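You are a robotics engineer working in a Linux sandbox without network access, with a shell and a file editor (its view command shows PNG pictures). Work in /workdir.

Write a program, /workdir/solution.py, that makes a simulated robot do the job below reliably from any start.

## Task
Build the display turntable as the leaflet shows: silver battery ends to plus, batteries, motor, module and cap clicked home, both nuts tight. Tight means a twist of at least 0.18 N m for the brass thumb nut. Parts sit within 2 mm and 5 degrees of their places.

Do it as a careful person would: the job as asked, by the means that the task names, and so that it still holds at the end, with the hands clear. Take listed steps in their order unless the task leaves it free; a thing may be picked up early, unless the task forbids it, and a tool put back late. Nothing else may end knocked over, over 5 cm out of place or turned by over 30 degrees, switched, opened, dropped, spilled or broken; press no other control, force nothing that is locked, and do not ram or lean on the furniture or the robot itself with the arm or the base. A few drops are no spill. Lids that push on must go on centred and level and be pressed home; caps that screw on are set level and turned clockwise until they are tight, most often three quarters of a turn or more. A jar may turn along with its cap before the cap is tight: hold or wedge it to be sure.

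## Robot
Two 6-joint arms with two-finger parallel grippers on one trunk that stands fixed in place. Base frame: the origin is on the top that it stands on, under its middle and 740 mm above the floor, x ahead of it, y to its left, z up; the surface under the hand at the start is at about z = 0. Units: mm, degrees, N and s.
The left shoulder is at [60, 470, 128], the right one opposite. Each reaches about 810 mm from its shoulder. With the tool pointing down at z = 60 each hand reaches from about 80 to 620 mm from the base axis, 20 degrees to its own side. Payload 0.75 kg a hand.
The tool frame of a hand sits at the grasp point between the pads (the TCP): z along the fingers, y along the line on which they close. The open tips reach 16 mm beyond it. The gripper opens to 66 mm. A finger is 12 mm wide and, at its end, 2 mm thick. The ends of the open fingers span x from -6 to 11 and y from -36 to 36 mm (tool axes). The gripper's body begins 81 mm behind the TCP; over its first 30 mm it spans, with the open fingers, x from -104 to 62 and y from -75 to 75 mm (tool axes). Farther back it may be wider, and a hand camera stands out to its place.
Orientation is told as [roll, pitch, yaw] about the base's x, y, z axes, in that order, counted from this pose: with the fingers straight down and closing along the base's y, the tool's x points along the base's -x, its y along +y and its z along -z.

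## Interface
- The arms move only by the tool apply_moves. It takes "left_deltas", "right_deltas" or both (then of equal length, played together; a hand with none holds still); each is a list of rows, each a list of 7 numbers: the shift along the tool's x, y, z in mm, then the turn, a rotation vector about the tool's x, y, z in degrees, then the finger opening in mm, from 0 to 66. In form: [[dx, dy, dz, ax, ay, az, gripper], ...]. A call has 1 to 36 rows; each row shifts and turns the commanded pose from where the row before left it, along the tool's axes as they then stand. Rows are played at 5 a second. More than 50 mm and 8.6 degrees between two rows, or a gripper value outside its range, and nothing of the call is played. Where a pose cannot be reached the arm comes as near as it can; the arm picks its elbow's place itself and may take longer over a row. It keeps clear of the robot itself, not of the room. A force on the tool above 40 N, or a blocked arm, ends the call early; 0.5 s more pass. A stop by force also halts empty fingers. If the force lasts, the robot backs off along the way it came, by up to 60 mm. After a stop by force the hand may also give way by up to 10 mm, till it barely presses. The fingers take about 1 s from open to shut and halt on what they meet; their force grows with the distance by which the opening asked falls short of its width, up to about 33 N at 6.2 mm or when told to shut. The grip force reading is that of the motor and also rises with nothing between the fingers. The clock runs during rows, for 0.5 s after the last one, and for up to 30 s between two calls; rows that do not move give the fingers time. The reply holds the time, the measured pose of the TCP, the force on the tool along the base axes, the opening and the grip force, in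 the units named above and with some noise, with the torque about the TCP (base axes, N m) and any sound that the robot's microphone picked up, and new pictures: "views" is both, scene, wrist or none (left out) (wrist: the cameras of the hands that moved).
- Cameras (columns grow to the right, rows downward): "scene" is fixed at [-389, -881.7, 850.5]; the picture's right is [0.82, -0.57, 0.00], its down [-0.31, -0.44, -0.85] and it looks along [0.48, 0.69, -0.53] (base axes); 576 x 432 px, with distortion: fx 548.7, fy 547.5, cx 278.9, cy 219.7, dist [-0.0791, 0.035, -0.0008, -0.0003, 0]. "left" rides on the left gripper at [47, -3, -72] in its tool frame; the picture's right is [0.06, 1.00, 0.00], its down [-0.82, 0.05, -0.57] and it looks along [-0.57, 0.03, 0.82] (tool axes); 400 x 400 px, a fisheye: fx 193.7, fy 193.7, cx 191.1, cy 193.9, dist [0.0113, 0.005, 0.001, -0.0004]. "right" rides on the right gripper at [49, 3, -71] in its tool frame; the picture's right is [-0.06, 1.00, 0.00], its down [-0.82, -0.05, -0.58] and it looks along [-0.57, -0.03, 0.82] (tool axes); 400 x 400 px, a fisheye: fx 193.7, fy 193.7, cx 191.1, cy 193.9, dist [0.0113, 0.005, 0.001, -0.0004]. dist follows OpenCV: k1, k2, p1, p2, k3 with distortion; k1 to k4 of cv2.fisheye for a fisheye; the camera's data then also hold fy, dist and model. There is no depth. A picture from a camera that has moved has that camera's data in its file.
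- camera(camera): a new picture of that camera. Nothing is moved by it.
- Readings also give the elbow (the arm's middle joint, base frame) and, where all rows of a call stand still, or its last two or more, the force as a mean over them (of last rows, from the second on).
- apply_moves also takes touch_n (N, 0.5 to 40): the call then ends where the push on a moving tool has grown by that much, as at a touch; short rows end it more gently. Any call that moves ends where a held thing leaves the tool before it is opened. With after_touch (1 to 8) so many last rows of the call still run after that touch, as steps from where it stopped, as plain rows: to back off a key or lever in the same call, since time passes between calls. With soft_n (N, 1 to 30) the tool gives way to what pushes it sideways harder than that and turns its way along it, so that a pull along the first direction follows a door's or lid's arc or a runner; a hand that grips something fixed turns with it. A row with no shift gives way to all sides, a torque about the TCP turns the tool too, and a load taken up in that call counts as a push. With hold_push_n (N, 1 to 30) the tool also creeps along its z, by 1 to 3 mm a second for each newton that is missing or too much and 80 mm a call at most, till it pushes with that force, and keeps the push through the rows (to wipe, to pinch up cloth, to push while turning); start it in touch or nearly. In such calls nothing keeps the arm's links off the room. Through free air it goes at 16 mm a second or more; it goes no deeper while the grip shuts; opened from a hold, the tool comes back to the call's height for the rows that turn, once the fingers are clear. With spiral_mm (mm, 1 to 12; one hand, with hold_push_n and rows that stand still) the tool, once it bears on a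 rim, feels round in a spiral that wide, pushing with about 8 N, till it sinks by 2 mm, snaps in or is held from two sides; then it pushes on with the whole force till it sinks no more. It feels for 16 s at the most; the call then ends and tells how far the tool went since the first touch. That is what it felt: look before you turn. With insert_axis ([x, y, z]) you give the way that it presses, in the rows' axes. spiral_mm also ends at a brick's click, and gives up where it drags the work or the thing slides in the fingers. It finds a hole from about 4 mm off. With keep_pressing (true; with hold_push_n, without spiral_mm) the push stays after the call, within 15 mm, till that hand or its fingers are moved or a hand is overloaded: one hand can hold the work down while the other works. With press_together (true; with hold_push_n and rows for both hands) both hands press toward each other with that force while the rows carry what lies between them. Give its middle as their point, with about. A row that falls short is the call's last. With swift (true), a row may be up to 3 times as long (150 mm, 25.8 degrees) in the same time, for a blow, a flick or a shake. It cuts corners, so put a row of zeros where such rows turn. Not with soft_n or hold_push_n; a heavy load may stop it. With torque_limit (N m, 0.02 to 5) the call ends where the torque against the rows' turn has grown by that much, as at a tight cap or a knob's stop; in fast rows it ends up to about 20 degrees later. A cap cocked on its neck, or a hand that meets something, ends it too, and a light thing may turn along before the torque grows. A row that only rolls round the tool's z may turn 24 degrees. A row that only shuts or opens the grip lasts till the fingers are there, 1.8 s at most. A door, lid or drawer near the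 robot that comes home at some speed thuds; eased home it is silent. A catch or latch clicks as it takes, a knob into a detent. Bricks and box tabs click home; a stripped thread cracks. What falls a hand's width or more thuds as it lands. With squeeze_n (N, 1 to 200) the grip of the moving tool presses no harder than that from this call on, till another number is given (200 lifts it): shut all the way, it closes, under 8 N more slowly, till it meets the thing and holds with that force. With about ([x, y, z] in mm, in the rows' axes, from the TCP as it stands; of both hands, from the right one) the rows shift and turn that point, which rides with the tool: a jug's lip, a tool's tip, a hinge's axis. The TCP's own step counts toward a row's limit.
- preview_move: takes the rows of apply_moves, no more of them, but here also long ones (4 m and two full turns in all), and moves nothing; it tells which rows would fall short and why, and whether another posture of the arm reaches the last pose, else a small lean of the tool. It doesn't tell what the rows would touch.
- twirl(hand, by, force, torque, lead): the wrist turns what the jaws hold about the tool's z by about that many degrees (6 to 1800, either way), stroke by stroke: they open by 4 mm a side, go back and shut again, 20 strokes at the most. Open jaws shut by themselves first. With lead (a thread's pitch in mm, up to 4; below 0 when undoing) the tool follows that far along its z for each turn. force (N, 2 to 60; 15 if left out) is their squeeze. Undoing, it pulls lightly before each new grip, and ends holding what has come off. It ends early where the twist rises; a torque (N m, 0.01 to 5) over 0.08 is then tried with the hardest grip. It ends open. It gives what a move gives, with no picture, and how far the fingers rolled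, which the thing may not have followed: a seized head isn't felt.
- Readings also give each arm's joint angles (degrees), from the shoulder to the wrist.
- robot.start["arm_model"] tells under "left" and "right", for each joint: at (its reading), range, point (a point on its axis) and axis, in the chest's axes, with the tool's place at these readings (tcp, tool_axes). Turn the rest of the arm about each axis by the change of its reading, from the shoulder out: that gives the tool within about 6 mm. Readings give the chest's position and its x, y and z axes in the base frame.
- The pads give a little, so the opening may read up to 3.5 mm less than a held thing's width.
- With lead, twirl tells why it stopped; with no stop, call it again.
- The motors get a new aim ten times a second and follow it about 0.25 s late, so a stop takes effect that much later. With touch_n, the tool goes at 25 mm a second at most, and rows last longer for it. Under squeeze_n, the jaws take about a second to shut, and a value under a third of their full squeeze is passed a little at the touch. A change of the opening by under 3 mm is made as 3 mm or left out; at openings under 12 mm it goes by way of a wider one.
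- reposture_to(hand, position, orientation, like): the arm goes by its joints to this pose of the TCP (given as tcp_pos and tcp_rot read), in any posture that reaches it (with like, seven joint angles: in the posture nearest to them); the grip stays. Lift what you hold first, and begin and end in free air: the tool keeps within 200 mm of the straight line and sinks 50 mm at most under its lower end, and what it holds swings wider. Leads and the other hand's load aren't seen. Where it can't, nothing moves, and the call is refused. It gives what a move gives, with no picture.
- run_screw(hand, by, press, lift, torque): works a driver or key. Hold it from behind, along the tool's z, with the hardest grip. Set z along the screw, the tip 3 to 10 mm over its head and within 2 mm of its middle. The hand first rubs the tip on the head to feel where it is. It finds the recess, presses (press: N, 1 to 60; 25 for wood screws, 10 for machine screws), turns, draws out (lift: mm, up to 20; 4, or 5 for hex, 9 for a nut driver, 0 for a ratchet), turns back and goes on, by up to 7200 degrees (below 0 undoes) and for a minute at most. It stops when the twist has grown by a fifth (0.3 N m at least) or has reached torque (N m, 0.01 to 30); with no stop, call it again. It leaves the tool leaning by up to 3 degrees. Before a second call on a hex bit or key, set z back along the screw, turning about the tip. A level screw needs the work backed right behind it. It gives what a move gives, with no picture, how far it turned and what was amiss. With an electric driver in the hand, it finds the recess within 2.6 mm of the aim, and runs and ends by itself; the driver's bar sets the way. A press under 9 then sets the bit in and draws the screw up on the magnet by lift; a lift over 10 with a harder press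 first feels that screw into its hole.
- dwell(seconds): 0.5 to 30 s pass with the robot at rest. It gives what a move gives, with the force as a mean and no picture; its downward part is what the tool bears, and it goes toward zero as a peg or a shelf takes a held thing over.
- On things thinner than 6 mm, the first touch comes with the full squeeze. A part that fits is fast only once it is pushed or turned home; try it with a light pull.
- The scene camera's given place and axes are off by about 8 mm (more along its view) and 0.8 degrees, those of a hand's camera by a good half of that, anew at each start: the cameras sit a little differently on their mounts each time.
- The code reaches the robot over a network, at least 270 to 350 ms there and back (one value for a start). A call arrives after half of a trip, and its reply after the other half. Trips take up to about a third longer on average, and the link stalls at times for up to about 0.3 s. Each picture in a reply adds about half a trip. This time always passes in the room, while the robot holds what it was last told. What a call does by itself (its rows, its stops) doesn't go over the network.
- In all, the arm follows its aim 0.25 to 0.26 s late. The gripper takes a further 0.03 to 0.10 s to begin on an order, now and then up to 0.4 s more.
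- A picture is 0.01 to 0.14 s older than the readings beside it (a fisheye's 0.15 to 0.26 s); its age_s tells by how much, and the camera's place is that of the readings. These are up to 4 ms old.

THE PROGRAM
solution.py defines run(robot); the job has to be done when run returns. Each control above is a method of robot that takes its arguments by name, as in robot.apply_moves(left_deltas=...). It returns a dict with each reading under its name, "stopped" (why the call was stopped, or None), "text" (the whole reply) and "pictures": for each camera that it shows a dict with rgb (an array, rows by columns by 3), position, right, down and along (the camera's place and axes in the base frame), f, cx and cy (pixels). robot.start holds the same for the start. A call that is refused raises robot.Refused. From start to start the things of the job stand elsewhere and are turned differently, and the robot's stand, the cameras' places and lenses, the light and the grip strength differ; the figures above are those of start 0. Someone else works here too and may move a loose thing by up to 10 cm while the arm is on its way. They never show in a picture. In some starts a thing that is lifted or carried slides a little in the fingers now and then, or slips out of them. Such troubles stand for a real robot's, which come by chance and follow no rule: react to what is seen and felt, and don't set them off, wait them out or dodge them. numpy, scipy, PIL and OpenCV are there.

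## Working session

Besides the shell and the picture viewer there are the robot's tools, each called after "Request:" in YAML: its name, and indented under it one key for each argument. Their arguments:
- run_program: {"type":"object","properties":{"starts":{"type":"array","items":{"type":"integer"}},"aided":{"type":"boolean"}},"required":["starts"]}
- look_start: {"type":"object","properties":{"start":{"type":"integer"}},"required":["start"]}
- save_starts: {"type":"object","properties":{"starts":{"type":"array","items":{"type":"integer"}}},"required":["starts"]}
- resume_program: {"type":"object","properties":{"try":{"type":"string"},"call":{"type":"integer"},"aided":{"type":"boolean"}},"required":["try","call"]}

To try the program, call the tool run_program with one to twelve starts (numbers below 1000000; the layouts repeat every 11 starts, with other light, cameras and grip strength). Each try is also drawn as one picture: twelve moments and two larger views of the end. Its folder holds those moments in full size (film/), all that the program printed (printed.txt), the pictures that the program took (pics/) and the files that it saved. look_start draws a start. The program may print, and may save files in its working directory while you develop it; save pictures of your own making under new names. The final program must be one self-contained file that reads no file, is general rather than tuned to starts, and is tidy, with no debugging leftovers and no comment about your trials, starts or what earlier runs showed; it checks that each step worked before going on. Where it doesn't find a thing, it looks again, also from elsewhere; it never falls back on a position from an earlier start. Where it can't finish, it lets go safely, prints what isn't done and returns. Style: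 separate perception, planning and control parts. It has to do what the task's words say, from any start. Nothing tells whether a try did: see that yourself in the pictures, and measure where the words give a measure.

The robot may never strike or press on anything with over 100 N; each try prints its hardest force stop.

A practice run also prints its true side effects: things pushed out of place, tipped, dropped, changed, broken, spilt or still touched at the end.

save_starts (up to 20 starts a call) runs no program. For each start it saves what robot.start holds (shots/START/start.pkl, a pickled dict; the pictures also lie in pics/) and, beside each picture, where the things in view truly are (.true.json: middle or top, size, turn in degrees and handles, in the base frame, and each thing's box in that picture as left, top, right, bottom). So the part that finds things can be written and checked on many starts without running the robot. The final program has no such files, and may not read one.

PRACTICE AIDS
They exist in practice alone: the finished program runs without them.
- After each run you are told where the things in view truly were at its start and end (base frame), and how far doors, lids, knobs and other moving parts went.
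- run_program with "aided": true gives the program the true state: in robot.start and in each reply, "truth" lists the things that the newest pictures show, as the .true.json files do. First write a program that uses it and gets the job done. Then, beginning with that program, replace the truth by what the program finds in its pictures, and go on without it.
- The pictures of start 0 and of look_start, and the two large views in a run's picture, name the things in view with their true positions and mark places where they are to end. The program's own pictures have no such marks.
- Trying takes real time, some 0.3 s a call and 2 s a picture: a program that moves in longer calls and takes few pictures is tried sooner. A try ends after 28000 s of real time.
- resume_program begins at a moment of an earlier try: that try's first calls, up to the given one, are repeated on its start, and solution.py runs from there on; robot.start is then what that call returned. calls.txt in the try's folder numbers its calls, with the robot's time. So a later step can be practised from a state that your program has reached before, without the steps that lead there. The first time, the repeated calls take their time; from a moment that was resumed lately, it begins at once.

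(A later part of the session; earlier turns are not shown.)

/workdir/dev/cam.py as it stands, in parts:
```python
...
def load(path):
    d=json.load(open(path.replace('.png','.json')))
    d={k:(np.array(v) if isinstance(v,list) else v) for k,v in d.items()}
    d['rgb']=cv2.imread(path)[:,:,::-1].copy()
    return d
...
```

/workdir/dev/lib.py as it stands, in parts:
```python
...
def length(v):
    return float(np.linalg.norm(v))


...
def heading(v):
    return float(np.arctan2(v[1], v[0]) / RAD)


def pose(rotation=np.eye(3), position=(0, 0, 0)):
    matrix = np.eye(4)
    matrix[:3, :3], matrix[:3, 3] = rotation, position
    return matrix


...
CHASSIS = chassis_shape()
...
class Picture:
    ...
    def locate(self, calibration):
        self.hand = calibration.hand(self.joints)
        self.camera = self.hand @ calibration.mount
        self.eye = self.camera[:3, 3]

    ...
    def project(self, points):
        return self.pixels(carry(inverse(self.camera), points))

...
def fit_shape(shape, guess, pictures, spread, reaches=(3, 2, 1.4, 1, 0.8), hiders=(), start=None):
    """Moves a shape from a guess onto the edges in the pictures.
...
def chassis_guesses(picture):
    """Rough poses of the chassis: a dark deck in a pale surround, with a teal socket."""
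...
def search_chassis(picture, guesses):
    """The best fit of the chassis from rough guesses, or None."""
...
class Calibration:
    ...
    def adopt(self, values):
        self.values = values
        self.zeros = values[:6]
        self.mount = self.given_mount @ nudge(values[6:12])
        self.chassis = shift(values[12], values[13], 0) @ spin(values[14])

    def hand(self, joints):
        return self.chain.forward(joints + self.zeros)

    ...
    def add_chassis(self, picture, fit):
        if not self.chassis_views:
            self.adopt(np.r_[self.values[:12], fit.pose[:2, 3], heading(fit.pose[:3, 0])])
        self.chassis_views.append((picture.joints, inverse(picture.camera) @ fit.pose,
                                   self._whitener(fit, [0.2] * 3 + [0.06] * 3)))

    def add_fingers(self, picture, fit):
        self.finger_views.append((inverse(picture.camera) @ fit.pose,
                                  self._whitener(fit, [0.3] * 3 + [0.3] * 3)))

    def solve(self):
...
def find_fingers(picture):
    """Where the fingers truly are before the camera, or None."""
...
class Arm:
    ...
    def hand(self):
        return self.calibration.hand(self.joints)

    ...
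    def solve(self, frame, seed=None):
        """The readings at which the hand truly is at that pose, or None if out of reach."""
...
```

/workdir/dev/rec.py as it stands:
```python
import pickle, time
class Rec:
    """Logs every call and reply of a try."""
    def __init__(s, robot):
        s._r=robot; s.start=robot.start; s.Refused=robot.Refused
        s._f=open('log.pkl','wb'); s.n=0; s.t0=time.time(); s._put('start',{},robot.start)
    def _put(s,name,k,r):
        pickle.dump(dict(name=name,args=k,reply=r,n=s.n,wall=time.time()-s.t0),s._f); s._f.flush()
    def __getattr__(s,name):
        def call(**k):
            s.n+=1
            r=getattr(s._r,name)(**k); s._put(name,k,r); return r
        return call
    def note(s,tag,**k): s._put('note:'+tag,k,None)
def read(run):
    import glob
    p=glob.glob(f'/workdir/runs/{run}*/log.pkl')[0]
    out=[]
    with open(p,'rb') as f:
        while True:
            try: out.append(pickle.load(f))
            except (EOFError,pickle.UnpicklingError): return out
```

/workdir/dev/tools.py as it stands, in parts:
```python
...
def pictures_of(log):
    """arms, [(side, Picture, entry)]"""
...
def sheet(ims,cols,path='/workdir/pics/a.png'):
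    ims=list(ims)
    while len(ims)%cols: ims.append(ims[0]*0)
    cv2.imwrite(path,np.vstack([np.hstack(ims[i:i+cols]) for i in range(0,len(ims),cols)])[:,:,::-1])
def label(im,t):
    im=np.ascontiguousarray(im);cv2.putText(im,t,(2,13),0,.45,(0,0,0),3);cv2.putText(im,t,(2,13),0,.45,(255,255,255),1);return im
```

Request:
run_program:
  starts: [0]
  aided: true

```text
start 0: the program ran to its end; ended at 632 s after 184 calls; force stops 0; side effects: none; picture: runs/009_start0/film.png
truly, at the start (base frame, mm): white gear middle [213.0, -245.0, 17.0], turned -90.0 degrees; yellow gear middle [210.0, -42.0, 17.0], turned 170.0 degrees; blue gear middle [283.0, -176.0, 17.0], turned 153.0 degrees; red drive gear middle [288.0, -263.0, 39.0], turned -123.0 degrees; clear top plate middle [373.0, 385.0, 18.0], turned -90.0 degrees; steel ball middle [249.0, 297.0, 17.0], turned 125.0 degrees; steel ball middle [262.0, 229.0, 17.0], turned -174.0 degrees; steel ball middle [180.0, 25.0, 17.0], turned -162.0 degrees; black platter middle [468.0, -258.0, 18.0], turned -87.0 degrees; green battery middle [209.0, 522.0, 7.0], turned -12.0 degrees; green battery middle [189.0, 285.0, 17.0], turned -1.0 degrees; brass thumb nut middle [241.0, 411.0, 17.0], turned -171.0 degrees; brass thumb nut middle [183.0, 188.0, 17.0], turned -92.0 degrees; round motor middle [224.0, 340.0, 22.0], turned 77.0 degrees; speed module middle [158.0, 120.0, 17.0], turned -134.0 degrees; silver centre cap middle [476.0, -141.0, 11.0], turned 87.0 degrees
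truly, at the end (base frame, mm): white gear middle [213.0, -245.0, 17.0], turned -90.0 degrees; yellow gear middle [210.0, -42.0, 17.0], turned 170.0 degrees; blue gear middle [283.0, -176.0, 17.0], turned 153.0 degrees; red drive gear middle [288.0, -263.0, 39.0], turned -123.0 degrees; clear top plate middle [373.0, 385.0, 18.0], turned -90.0 degrees; steel ball middle [249.0, 297.0, 17.0], turned 125.0 degrees; steel ball middle [180.0, 25.0, 17.0], turned -162.0 degrees; black platter middle [468.0, -258.0, 18.0], turned -87.0 degrees; green battery middle [209.0, 522.0, 7.0], turned -12.0 degrees; green battery middle [189.0, 285.0, 17.0], turned -1.0 degrees; brass thumb nut middle [241.0, 411.0, 17.0], turned -171.0 degrees; brass thumb nut middle [183.0, 188.0, 17.0], turned -92.0 degrees; round motor middle [224.0, 340.0, 22.0], turned 77.0 degrees; speed module middle [157.0, 120.0, 16.0], turned -133.0 degrees; silver centre cap middle [476.0, -141.0, 11.0], turned 87.0 degrees; needle oil bottle middle [275.0, -594.0, 31.0], turned -90.0 degrees
7]
left_torque: [0.03, 0.08, -0.02]
left_gripper_width: 66.0
left_grasp_force: 0.1
left_joint angles: [41.0, 8.9, 0.0, 79.7, -0.2, 92.3, 40.8]
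left_elbow: [138.9, 401.1, 415.0]
right_tcp_pos: [270.4, -420.0, 218.4]
right_tcp_rot: [1.1, -0.2, -0.2]
right_force: [4.8, 2.0, 2.4]
right_torque: [-0.06, -0.11, -0.11]
right_gripper_width: 66.0
right_grasp_force: 0.2
right_joint angles: [12.4, -27.4, 0.0, 118.1, 1.0, 88.9, 12.6]
right_elbow: [-23.0, -488.2, 422.2]
right joints allow a turn about the tool's z of: [160.0, -180.0]
chest position: [-0.1, 0.0, 128.0]
chest axes: [[1.0, 0.0, 0.0], [0.0, 1.0, 0.0], [0.0, 0.0, 1.0]]
left 0.62 [ 0.48  3.17 -0.56  0.29 -0.31 -0.1 ] reach err [-2.27  0.47 -3.85  0.66 -0.66  3.58]
left 0.63 [-1.92  0.27 -0.09 -0.21  0.53  0.06] reach err [-1.12 -2.65  5.88 -1.35  0.19 -0.38]
left 0.62 [-0.22  0.45  0.41  0.26 -0.   -0.08] reach err [ 0.61  2.49  5.73  0.62  0.73 -0.57]
left 0.65 [-0.79  0.17 -2.03 -0.02  0.02 -0.15] reach err [ 1.7   3.67 -1.02 -0.35  0.51 -0.02]
left 0.66 [ 0.19  1.56 -0.04 -0.22  0.16  0.08] reach err [-0.22  0.45  5.05 -0.36  1.21  0.34]
left 0.61 [ 0.7   0.26  0.12  0.26 -0.23  0.03] reach err [ 2.46 -2.16 -0.83 -0.18  0.06  0.83]
left 0.66 [-0.78 -0.26  0.25  0.08  0.13 -0.22] reach err [ 0.92  0.18  4.97  0.13  0.95 -0.41]
[  0.     0.27   0.37   0.18   0.37  -3.28  -0.07  -4.12   4.2   -0.25   0.16   0.33 309.47 108.48  -0.07]
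left steel ball 5
left speed module 5
left brass thumb nut 5
left steel ball 5
left green battery 5
left steel ball 5
left round motor 5
left clear top plate 5
left brass thumb nut 5
left green battery 5
right 0.6 [ 0.91 -1.04  0.74 -1.63  1.92 -0.08] reach err [-0.51 -4.09  0.91  1.43 -0.93 -0.52]
right 0.6 [ 0.24  0.17  0.46 -0.1   0.43  0.04] reach err [ 6.32 -3.1   5.76  0.33  0.71  0.27]
right 0.59 [-0.54  0.24 -0.58 -0.05  0.1   0.01] reach err [ 2.85  0.83 -1.61  0.13  0.03 -0.67]
right 0.64 [ 1.03 -0.27 -0.37 -0.04 -0.1  -0.32] reach err [3.91 1.56 5.93 0.23 0.93 0.33]
no reach
no reach
right 0.6 [-0.29  0.62 -0.72  0.   -0.03  0.32] reach err [-1.5  -3.63 -0.81  0.24  0.11 -0.04]
[  0.     0.66  -0.16  -1.54  -1.84  -1.49   2.85   6.13   4.08  -0.33   0.43   0.25 344.14 107.4  -10.82]
right speed module 5
right turntable project board 4
right turntable leaflet 0
right yellow gear 5
right silver centre cap 3
right blue gear 4
right white gear 4
right black platter 5
right red drive gear 5
right needle oil bottle 5
right small colour cup 5
wall 261.0885889530182 sim 631.9
```

```bash
cd /workdir/dev && cat > t11.py <<'E'
from tools import *
log=rec.read('009')
seen={}
for e in log:
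    r=e['reply']
    if r and r.get('truth'):
        for t in r['truth']:
            k=(t['name'],tuple(t['centre']))
            if k not in seen: seen[k]=1; print(e['n'],{a:b for a,b in t.items() if a!='box'}) if not any(w in t['name'] for w in('gear','ball','battery','nut')) else 0
arms,P=pictures_of(log)
tags={e['n']:e['name'] for e in log if e['name'].startswith('note')}
ims=[label(cv2.resize(p.rgb,(300,300),interpolation=cv2.INTER_AREA),f"{e['n']} {s}") for s,p,e in P if tags.get(e['n']) in('note:calib','note:survey')]
sheet(ims,6)
E
python3 t11.py; head -30 ../runs/009_start0/printed.txt
```

```text
0 {'name': 'clear top plate', 'centre': [373.0, 385.0, 18.0], 'size': [190.0, 150.0, 15.0], 'yaw': -90.0, 'tilt': 0, 'foot_top_z': [10.0, 25.0]}
0 {'name': 'black platter', 'centre': [468.0, -258.0, 18.0], 'size': [140.0, 140.0, 17.0], 'yaw': -87.0, 'tilt': 8, 'foot_top_z': [0.0, 36.0]}
0 {'name': 'round motor', 'centre': [224.0, 340.0, 22.0], 'size': [26.0, 26.0, 24.0], 'yaw': 77.0, 'tilt': 0, 'foot_top_z': [10.0, 35.0]}
0 {'name': 'speed module', 'centre': [158.0, 120.0, 17.0], 'size': [32.0, 18.0, 17.0], 'yaw': -134.0, 'tilt': 33, 'foot_top_z': [0.0, 34.0]}
0 {'name': 'silver centre cap', 'centre': [476.0, -141.0, 11.0], 'size': [22.0, 22.0, 13.0], 'yaw': 87.0, 'tilt': 90, 'foot_top_z': [-4.0, 26.0]}
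44 {'name': 'clear top plate', 'centre': [373.0, 385.0, 17.0], 'size': [190.0, 150.0, 15.0], 'yaw': -90.0, 'tilt': 0, 'foot_top_z': [10.0, 25.0]}
44 {'name': 'speed module', 'centre': [157.0, 120.0, 16.0], 'size': [32.0, 18.0, 17.0], 'yaw': -134.0, 'tilt': 30, 'foot_top_z': [0.0, 33.0]}
105 {'name': 'turntable project board', 'centre': [313.0, 110.0, 7.0], 'size': [800.0, 300.0, 13.0], 'yaw': -90.0, 'tilt': 0, 'foot_top_z': [0.0, 13.0]}
107 {'name': 'needle oil bottle', 'centre': [275.0, -594.0, 31.0], 'size': [17.0, 17.0, 42.0], 'yaw': -90.0, 'tilt': 0, 'foot_top_z': [10.0, 52.0]}
109 {'name': 'small colour cup', 'centre': [389.0, -594.0, 24.0], 'size': [17.0, 17.0, 27.0], 'yaw': -90.0, 'tilt': 0, 'foot_top_z': [10.0, 37.0]}
111 {'name': 'turntable leaflet', 'centre': [583.0, 110.0, 133.0], 'size': [420.0, 193.0, 265.0], 'yaw': -90.0, 'tilt': 0, 'foot_top_z': [0.0, 265.0]}
124 {'name': 'turntable chassis', 'centre': [333.0, 112.0, 47.0], 'size': [190.0, 150.0, 73.0], 'yaw': -100.0, 'tilt': 0, 'foot_top_z': [10.0, 83.0]}
176 {'name': 'yellow paint bottle', 'centre': [331.0, -594.0, 41.0], 'size': [24.0, 24.0, 62.0], 'yaw': -90.0, 'tilt': 0, 'foot_top_z': [10.0, 72.0]}
182 {'name': 'yellow paint bottle', 'centre': [328.0, -606.0, 43.0], 'size': [24.0, 24.0, 62.0], 'yaw': -90.0, 'tilt': 21, 'foot_top_z': [9.0, 77.0]}
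time_s: 3.9
left_tcp_pos: [363.6, 206.9, 222.8]
left_tcp_rot: [0.7, 0.5, -0.2]
left_force: [1.6, -2.1, 1.7]
left_torque: [0.03, 0.08, -0.02]
left_gripper_width: 66.0
left_grasp_force: 0.1
left_joint angles: [41.0, 8.9, 0.0, 79.7, -0.2, 92.3, 40.8]
left_elbow: [138.9, 401.1, 415.0]
right_tcp_pos: [270.4, -420.0, 218.4]
right_tcp_rot: [1.1, -0.2, -0.2]
right_force: [4.8, 2.0, 2.4]
right_torque: [-0.06, -0.11, -0.11]
right_gripper_width: 66.0
right_grasp_force: 0.2
right_joint angles: [12.4, -27.4, 0.0, 118.1, 1.0, 88.9, 12.6]
right_elbow: [-23.0, -488.2, 422.2]
right joints allow a turn about the tool's z of: [160.0, -180.0]
chest position: [-0.1, 0.0, 128.0]
chest axes: [[1.0, 0.0, 0.0], [0.0, 1.0, 0.0], [0.0, 0.0, 1.0]]
left 0.62 [ 0.48  3.17 -0.56  0.29 -0.31 -0.1 ] reach err [-2.27  0.47 -3.85  0.66 -0.66  3.58]
left 0.63 [-1.92  0.27 -0.09 -0.21  0.53  0.06] reach err [-1.12 -2.65  5.88 -1.35  0.19 -0.38]
left 0.62 [-0.22  0.45  0.41  0.26 -0.   -0.08] reach err [ 0.61  2.49  5.73  0.62  0.73 -0.57]
left 0.65 [-0.79  0.17 -2.03 -0.02  0.02 -0.15] reach err [ 1.7   3.67 -1.02 -0.35  0.51 -0.02]
left 0.66 [ 0.19  1.56 -0.04 -0.22  0.16  0.08] reach err [-0.22  0.45  5.05 -0.36  1.21  0.34]
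left 0.61 [ 0.7   0.26  0.12  0.26 -0.23  0.03] reach err [ 2.46 -2.16 -0.83 -0.18  0.06  0.83]
left 0.66 [-0.78 -0.26  0.25  0.08  0.13 -0.22] reach err [ 0.92  0.18  4.97  0.13  0.95 -0.41]
[  0.     0.27   0.37   0.18   0.37  -3.28  -0.07  -4.12   4.2   -0.25   0.16   0.33 309.47 108.48  -0.07]
left steel ball 5
left speed module 5
```

View /workdir/pics/a.png

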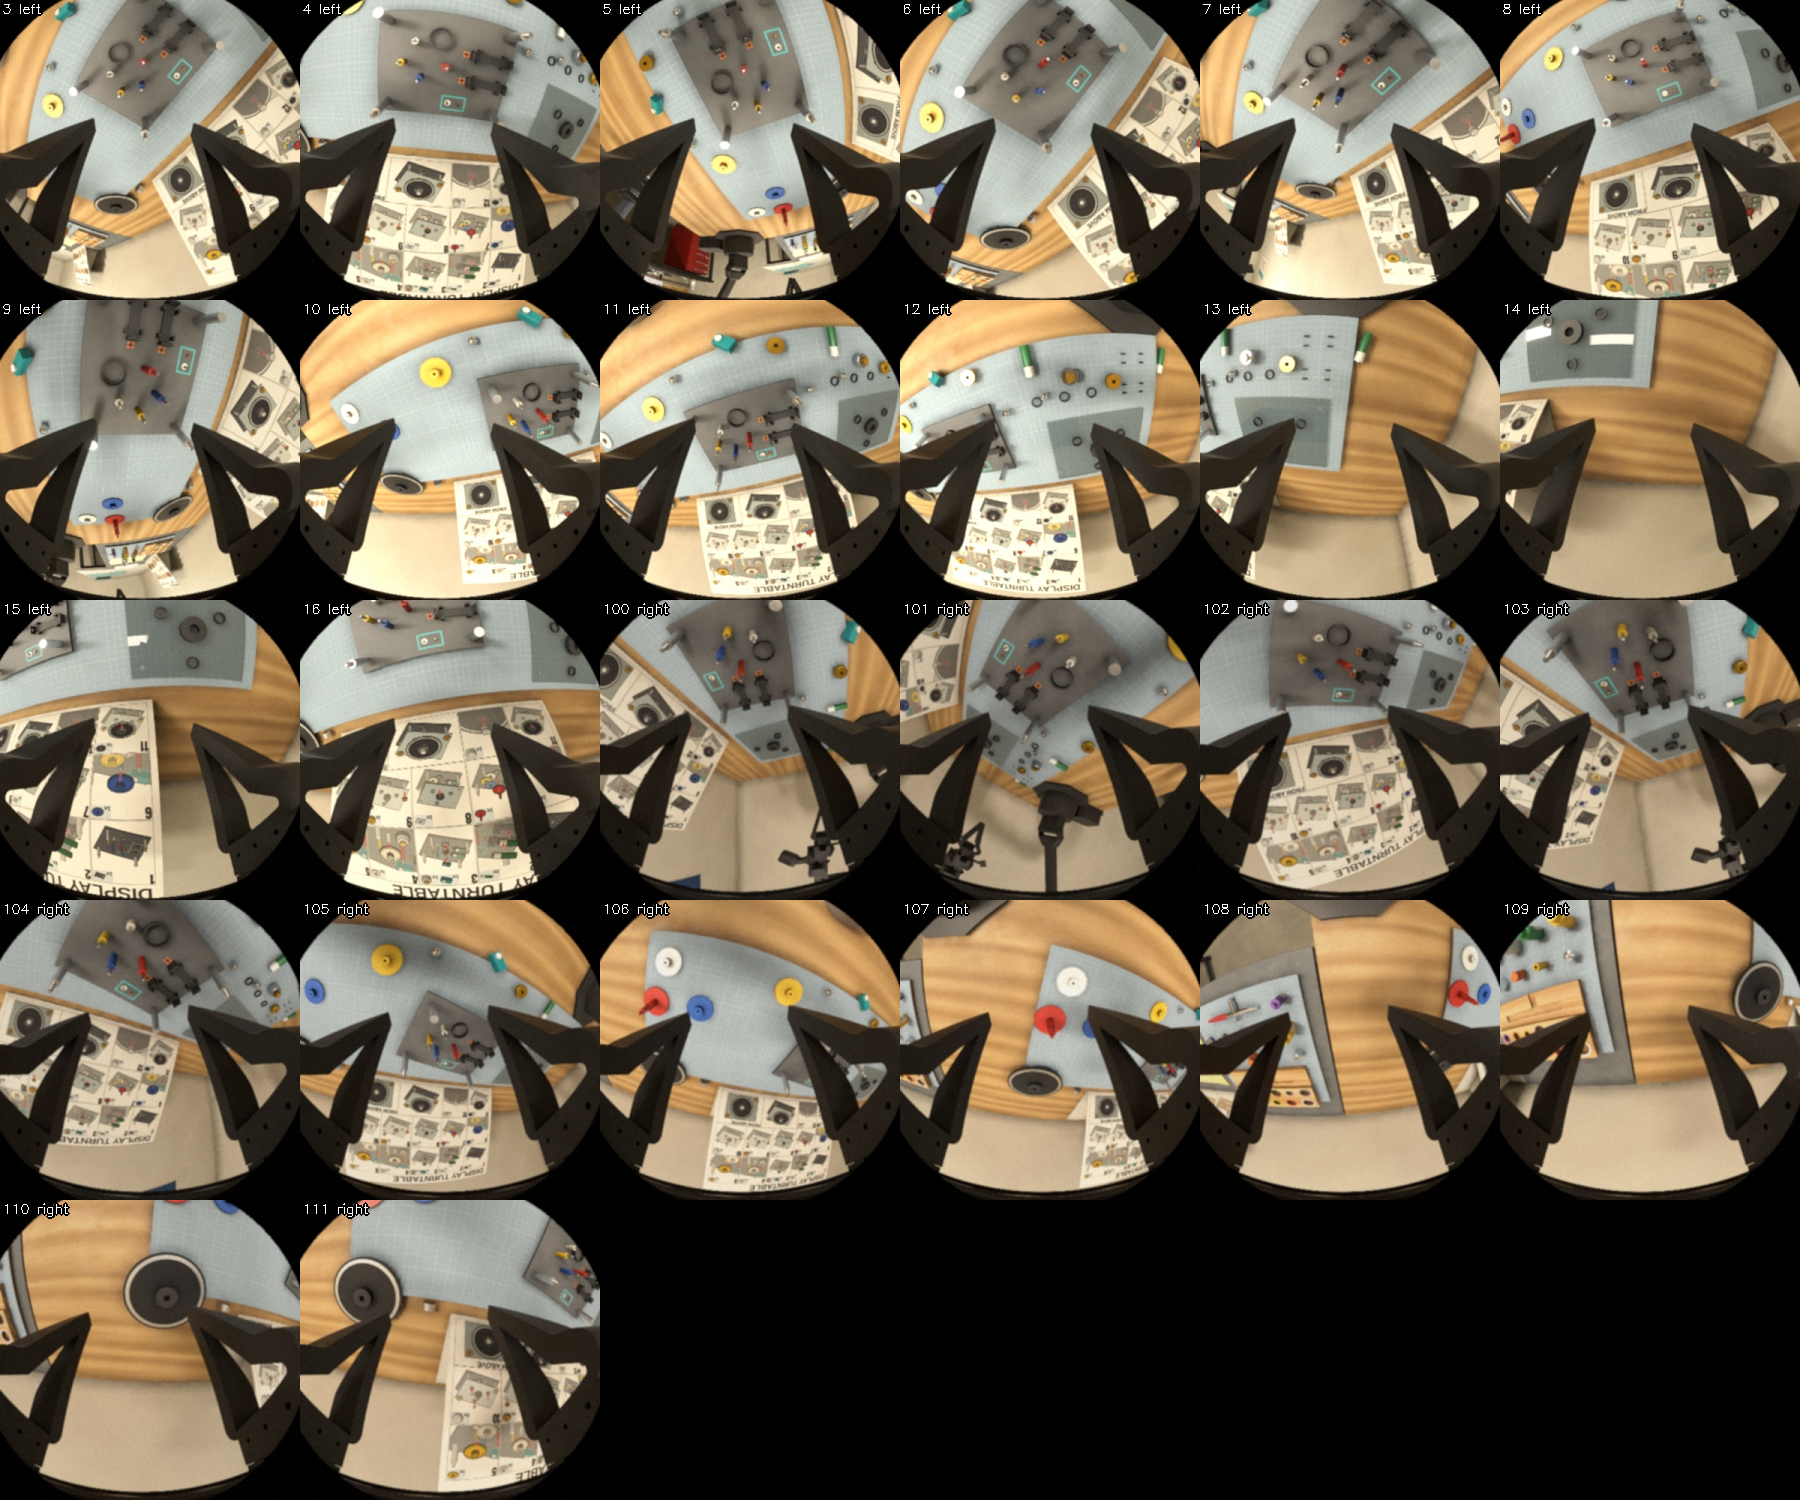

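```bash
cd /workdir/dev && cat > t12.py <<'E'
from tools import *
log=rec.read('009')
arms,P=pictures_of(log)
c=arms['left'].calibration
c.adopt(np.array([0.,0.27,0.37,0.18,0.37,-3.28,-0.07,-4.12,4.2,-0.25,0.16,0.33,309.47,108.48,-0.07]))
notes={e['n']:e for e in log if e['name'].startswith('note')}
ch=c.chassis
for s,p,e in P:
    if s!='left' or e['n']<10: continue
    p.locate(c)
    f=fit_shape(CHASSIS,ch,[p],(30,30,3,1,1,8),(7,5,4,3,2,1.4,1,0.8))
    t=notes.get(e['n'],{}).get('args',{}).get('thing',{})
    if f.points>100: print(e['n'],t.get('name'),t.get('centre'),p.hand[:3,3].round(0),round(f.score,2),f.points,f.pose[:3,3],round(heading(f.pose[:3,0]),1),[l for l in e['reply']['text'].splitlines() if not l.startswith(('left','right','chest','time'))][:2])
E
python3 t12.py | cut -c1-200
```

```text
10 None None [223. -20. 171.] 0.65 457 [307.72 106.31  -0.49] 0.1 []
11 None None [227. 122. 167.] 0.65 485 [307.24 108.69   0.67] 0.0 []
12 None None [229. 298. 171.] 0.62 259 [307.48 111.63   2.06] 0.1 []
15 None None [459. 307. 169.] 0.68 154 [313.12 113.99   1.47] 0.3 []
16 None None [439. 134. 168.] 0.61 355 [311.   109.47  -0.48] -0.1 []
18 steel ball [180.0, 25.0, 17.0] [183.  24. 104.] 0.63 342 [307.59 108.22  -1.18] 0.2 []
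19 steel ball [180.0, 25.0, 17.0] [183.  24.  70.] 0.66 179 [307.26 108.21  -1.27] 0.0 []
20 steel ball [180.0, 25.0, 17.0] [189.  28.  72.] 0.6 417 [306.54 107.02  -0.64] -0.1 []
23 steel ball [180.0, 25.0, 17.0] [172.  52.  62.] 0.63 145 [305.44 108.25   0.21] -0.2 []
26 speed module [158.0, 120.0, 17.0] [159. 119. 114.] 0.64 325 [306.6  109.47   0.54] -0.0 []
27 speed module [158.0, 120.0, 17.0] [159. 119.  81.] 0.61 245 [305.92 109.5    0.06] 0.0 []
28 speed module [158.0, 120.0, 17.0] [167. 123.  86.] 0.57 434 [305.84 108.22   0.29] -0.1 []
31 speed module [158.0, 120.0, 17.0] [151. 146.  76.] 0.61 265 [306.9  108.88   0.76] 0.0 []
34 brass thumb nut [183.0, 188.0, 17.0] [185. 186. 104.] 0.65 401 [306.82 110.01   0.7 ] -0.2 []
35 brass thumb nut [183.0, 188.0, 17.0] [185. 186.  70.] 0.62 365 [306.97 109.86  -0.11] -0.2 []
36 brass thumb nut [183.0, 188.0, 17.0] [192. 193.  75.] 0.59 231 [305.96 109.63   0.22] -0.3 []
38 brass thumb nut [183.0, 188.0, 17.0] [179. 184.  77.] 0.63 204 [308.6  107.97  -1.04] -0.2 []
39 brass thumb nut [183.0, 188.0, 17.0] [175. 213.  67.] 0.62 384 [306.92 110.72   0.68] 0.0 []
42 steel ball [262.0, 229.0, 17.0] [266. 225. 104.] 0.66 456 [307.9  110.79   0.46] -0.1 []
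43 steel ball [262.0, 229.0, 17.0] [266. 225.  71.] 0.65 420 [307.85 110.94  -0.02] -0.2 []
44 steel ball [262.0, 229.0, 17.0] [257. 227.  78.] 0.23 198 [316.38 109.75  -1.53] 3.3 []
46 steel ball [262.0, 229.0, 17.0] [265. 227.  80.] 0.27 298 [320.06 112.29  -0.38] -3.5 []
47 steel ball [262.0, 229.0, 17.0] [247. 248.  68.] 0.26 374 [305.36 126.52   7.18] 3.8 []
50 green battery [189.0, 285.0, 17.0] [194. 284. 104.] 0.54 534 [325.37 113.82   2.05] -9.5 []
51 green battery [189.0, 285.0, 17.0] [194. 284.  70.] 0.46 521 [323.23 115.2    2.15] -6.6 []
54 green battery [189.0, 285.0, 17.0] [186. 278.  80.] 0.24 114 [308.74 126.7    4.6 ] 4.9 []
55 green battery [189.0, 285.0, 17.0] [178. 306.  69.] 0.48 453 [323.09 114.73   1.96] -6.7 []
58 steel ball [249.0, 297.0, 17.0] [251. 293. 104.] 0.37 332 [305.87 127.47  12.47] -1.8 []
59 steel ball [249.0, 297.0, 17.0] [253. 293.  71.] 0.43 327 [319.13 121.37   3.88] -7.3 []
60 steel ball [249.0, 297.0, 17.0] [257. 304.  77.] 0.4 108 [301.14 116.18  -2.76] -1.6 []
62 steel ball [249.0, 297.0, 17.0] [247. 290.  79.] 0.38 179 [325.58 104.82  -1.23] -0.0 []
63 steel ball [249.0, 297.0, 17.0] [233. 315.  70.] 0.35 298 [306.02 121.61  13.47] 0.6 []
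66 round motor [224.0, 340.0, 22.0] [229. 338. 115.] 0.47 328 [318.74 122.25   7.02] -7.1 []
67 round motor [224.0, 340.0, 22.0] [229. 338.  83.] 0.46 290 [314.92 127.42   7.22] -6.9 []
71 round motor [224.0, 340.0, 22.0] [208. 357.  81.] 0.46 248 [317.7  115.02   3.51] -5.5 []
74 clear top plate [373.0, 385.0, 18.0] [405. 375. 157.] 0.22 178 [315.43 116.81   1.78] 5.0 []
76 clear top plate [373.0, 385.0, 18.0] [376. 354. 125.] 0.34 524 [316.32 125.67   4.09] 0.5 []
78 clear top plate [373.0, 385.0, 18.0] [345. 391.  98.] 0.52 137 [326.51 104.72  -2.25] -6.4 []
85 brass thumb nut [241.0, 411.0, 17.0] [243. 400.  79.] 0.35 459 [313.69 101.66  -3.08] 1.4 []
92 green battery [209.0, 522.0, 7.0] [217. 510.  68.] 0.55 373 [326.3  117.72   3.67] -10.6 []
```

```bash
cd /workdir/dev
cat >> tools.py <<'E'
def calibrated(run):
    """arms, pictures with the note of their call; calibration redone from 'calib' pictures"""
    import os
    log=rec.read(run);arms,P=pictures_of(log)
    notes={e['n']:e for e in log if e['name'].startswith('note')}
    cache=f'/workdir/dev/cal_{run}.pkl'
    if os.path.exists(cache): vals=pickle.load(open(cache,'rb'))
    else:
        vals={}
        for side,a in arms.items():
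            c=a.calibration;ps=[(p,e) for s,p,e in P if s==side]
            f=find_fingers(ps[0][0]);c.add_fingers(ps[0][0],f);c.solve()
            for p,e in ps:
                if notes.get(e['n'],{}).get('name')!='note:calib': continue
                p.locate(c)
                f=(c.chassis_views and search_chassis(p,[c.chassis])) or search_chassis(p,chassis_guesses(p))
                if f: c.add_chassis(p,f);c.solve()
            vals[side]=c.values
        pickle.dump(vals,open(cache,'wb'))
    out=[]
    for s,a in arms.items(): a.calibration.adopt(vals[s])
    for s,p,e in P:
        p.locate(arms[s].calibration);p.side=s;p.n=e['n'];n=notes.get(e['n'],{})
        p.tag=n.get('name','note:')[5:];p.thing=n.get('args',{}).get('thing');p.truth=e['reply'].get('truth');out.append(p)
    return arms,out
def crop(p,point,mm,size):
    uv=p.project(np.array(point,float));h=mm/length(p.eye-point)*p.focal[0]
    k=size/(2*h);M=np.array([[k,0,size/2-k*uv[0]],[0,k,size/2-k*uv[1]]])
    return cv2.warpAffine(p.rgb,M,(size,size),flags=cv2.INTER_CUBIC)
E
cat > t13.py <<'E'
from tools import *
import sys
arms,P=calibrated('009')
rows={}
for p in P:
    if p.tag=='part' and any(w in p.thing['name'] for w in sys.argv[1].split(',')):
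        rows.setdefault((p.thing['name'],tuple(p.thing['centre'])),[]).append(label(crop(p,p.thing['centre'],max(p.thing['size'])*0.62+6,250),str(p.n)))
ims=[]
for r in rows.values(): ims+=r+[r[0]*0]*(5-len(r))
sheet(ims,5)
E
python3 t13.py module,nut,motor,battery
```

```text
(no output)
```

View /workdir/pics/a.png

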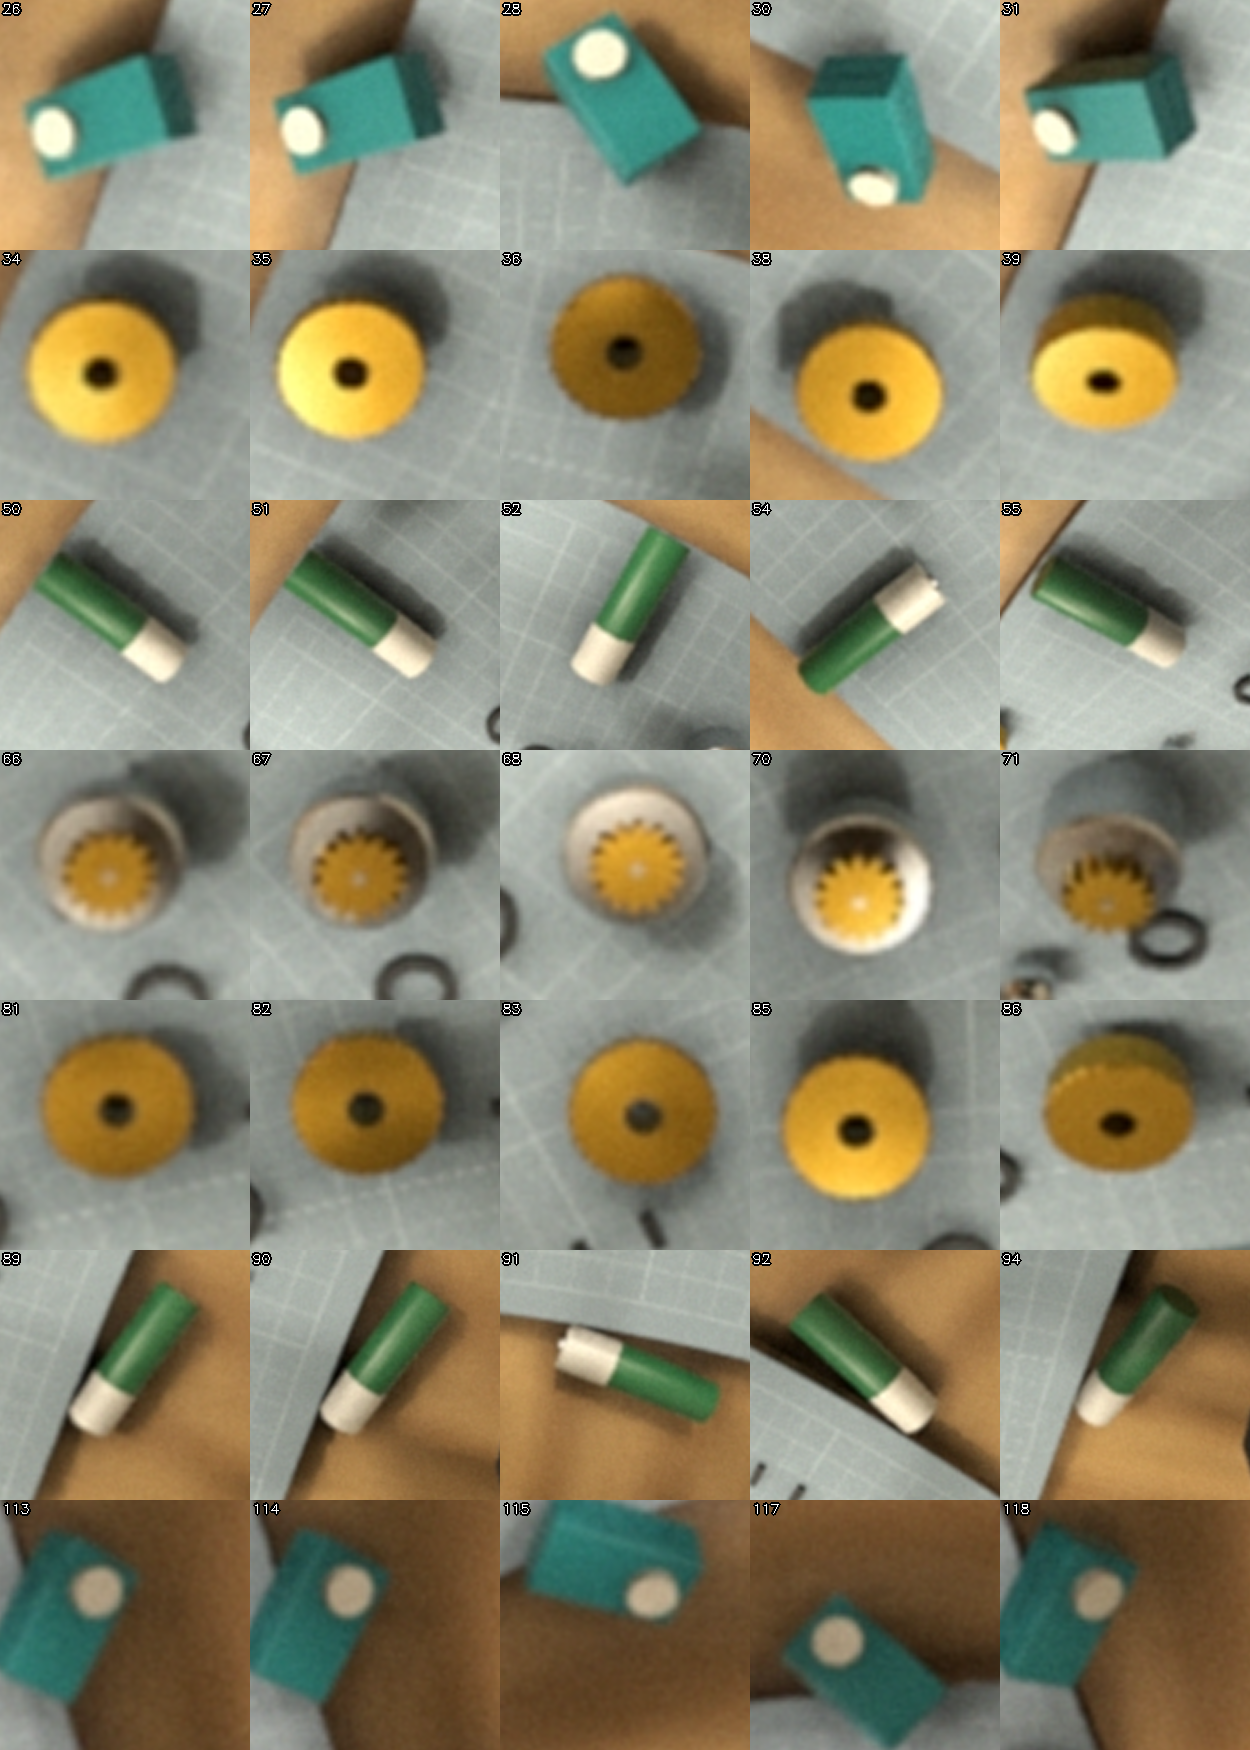

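```bash
cd /workdir/dev && python3 t13.py gear,cap,ball && cp ../pics/a.png ../pics/b.png && sed -e 's/,250)/,330)/' t13.py > t14.py && python3 t14.py plate,platter
```

```text
(no output)
```

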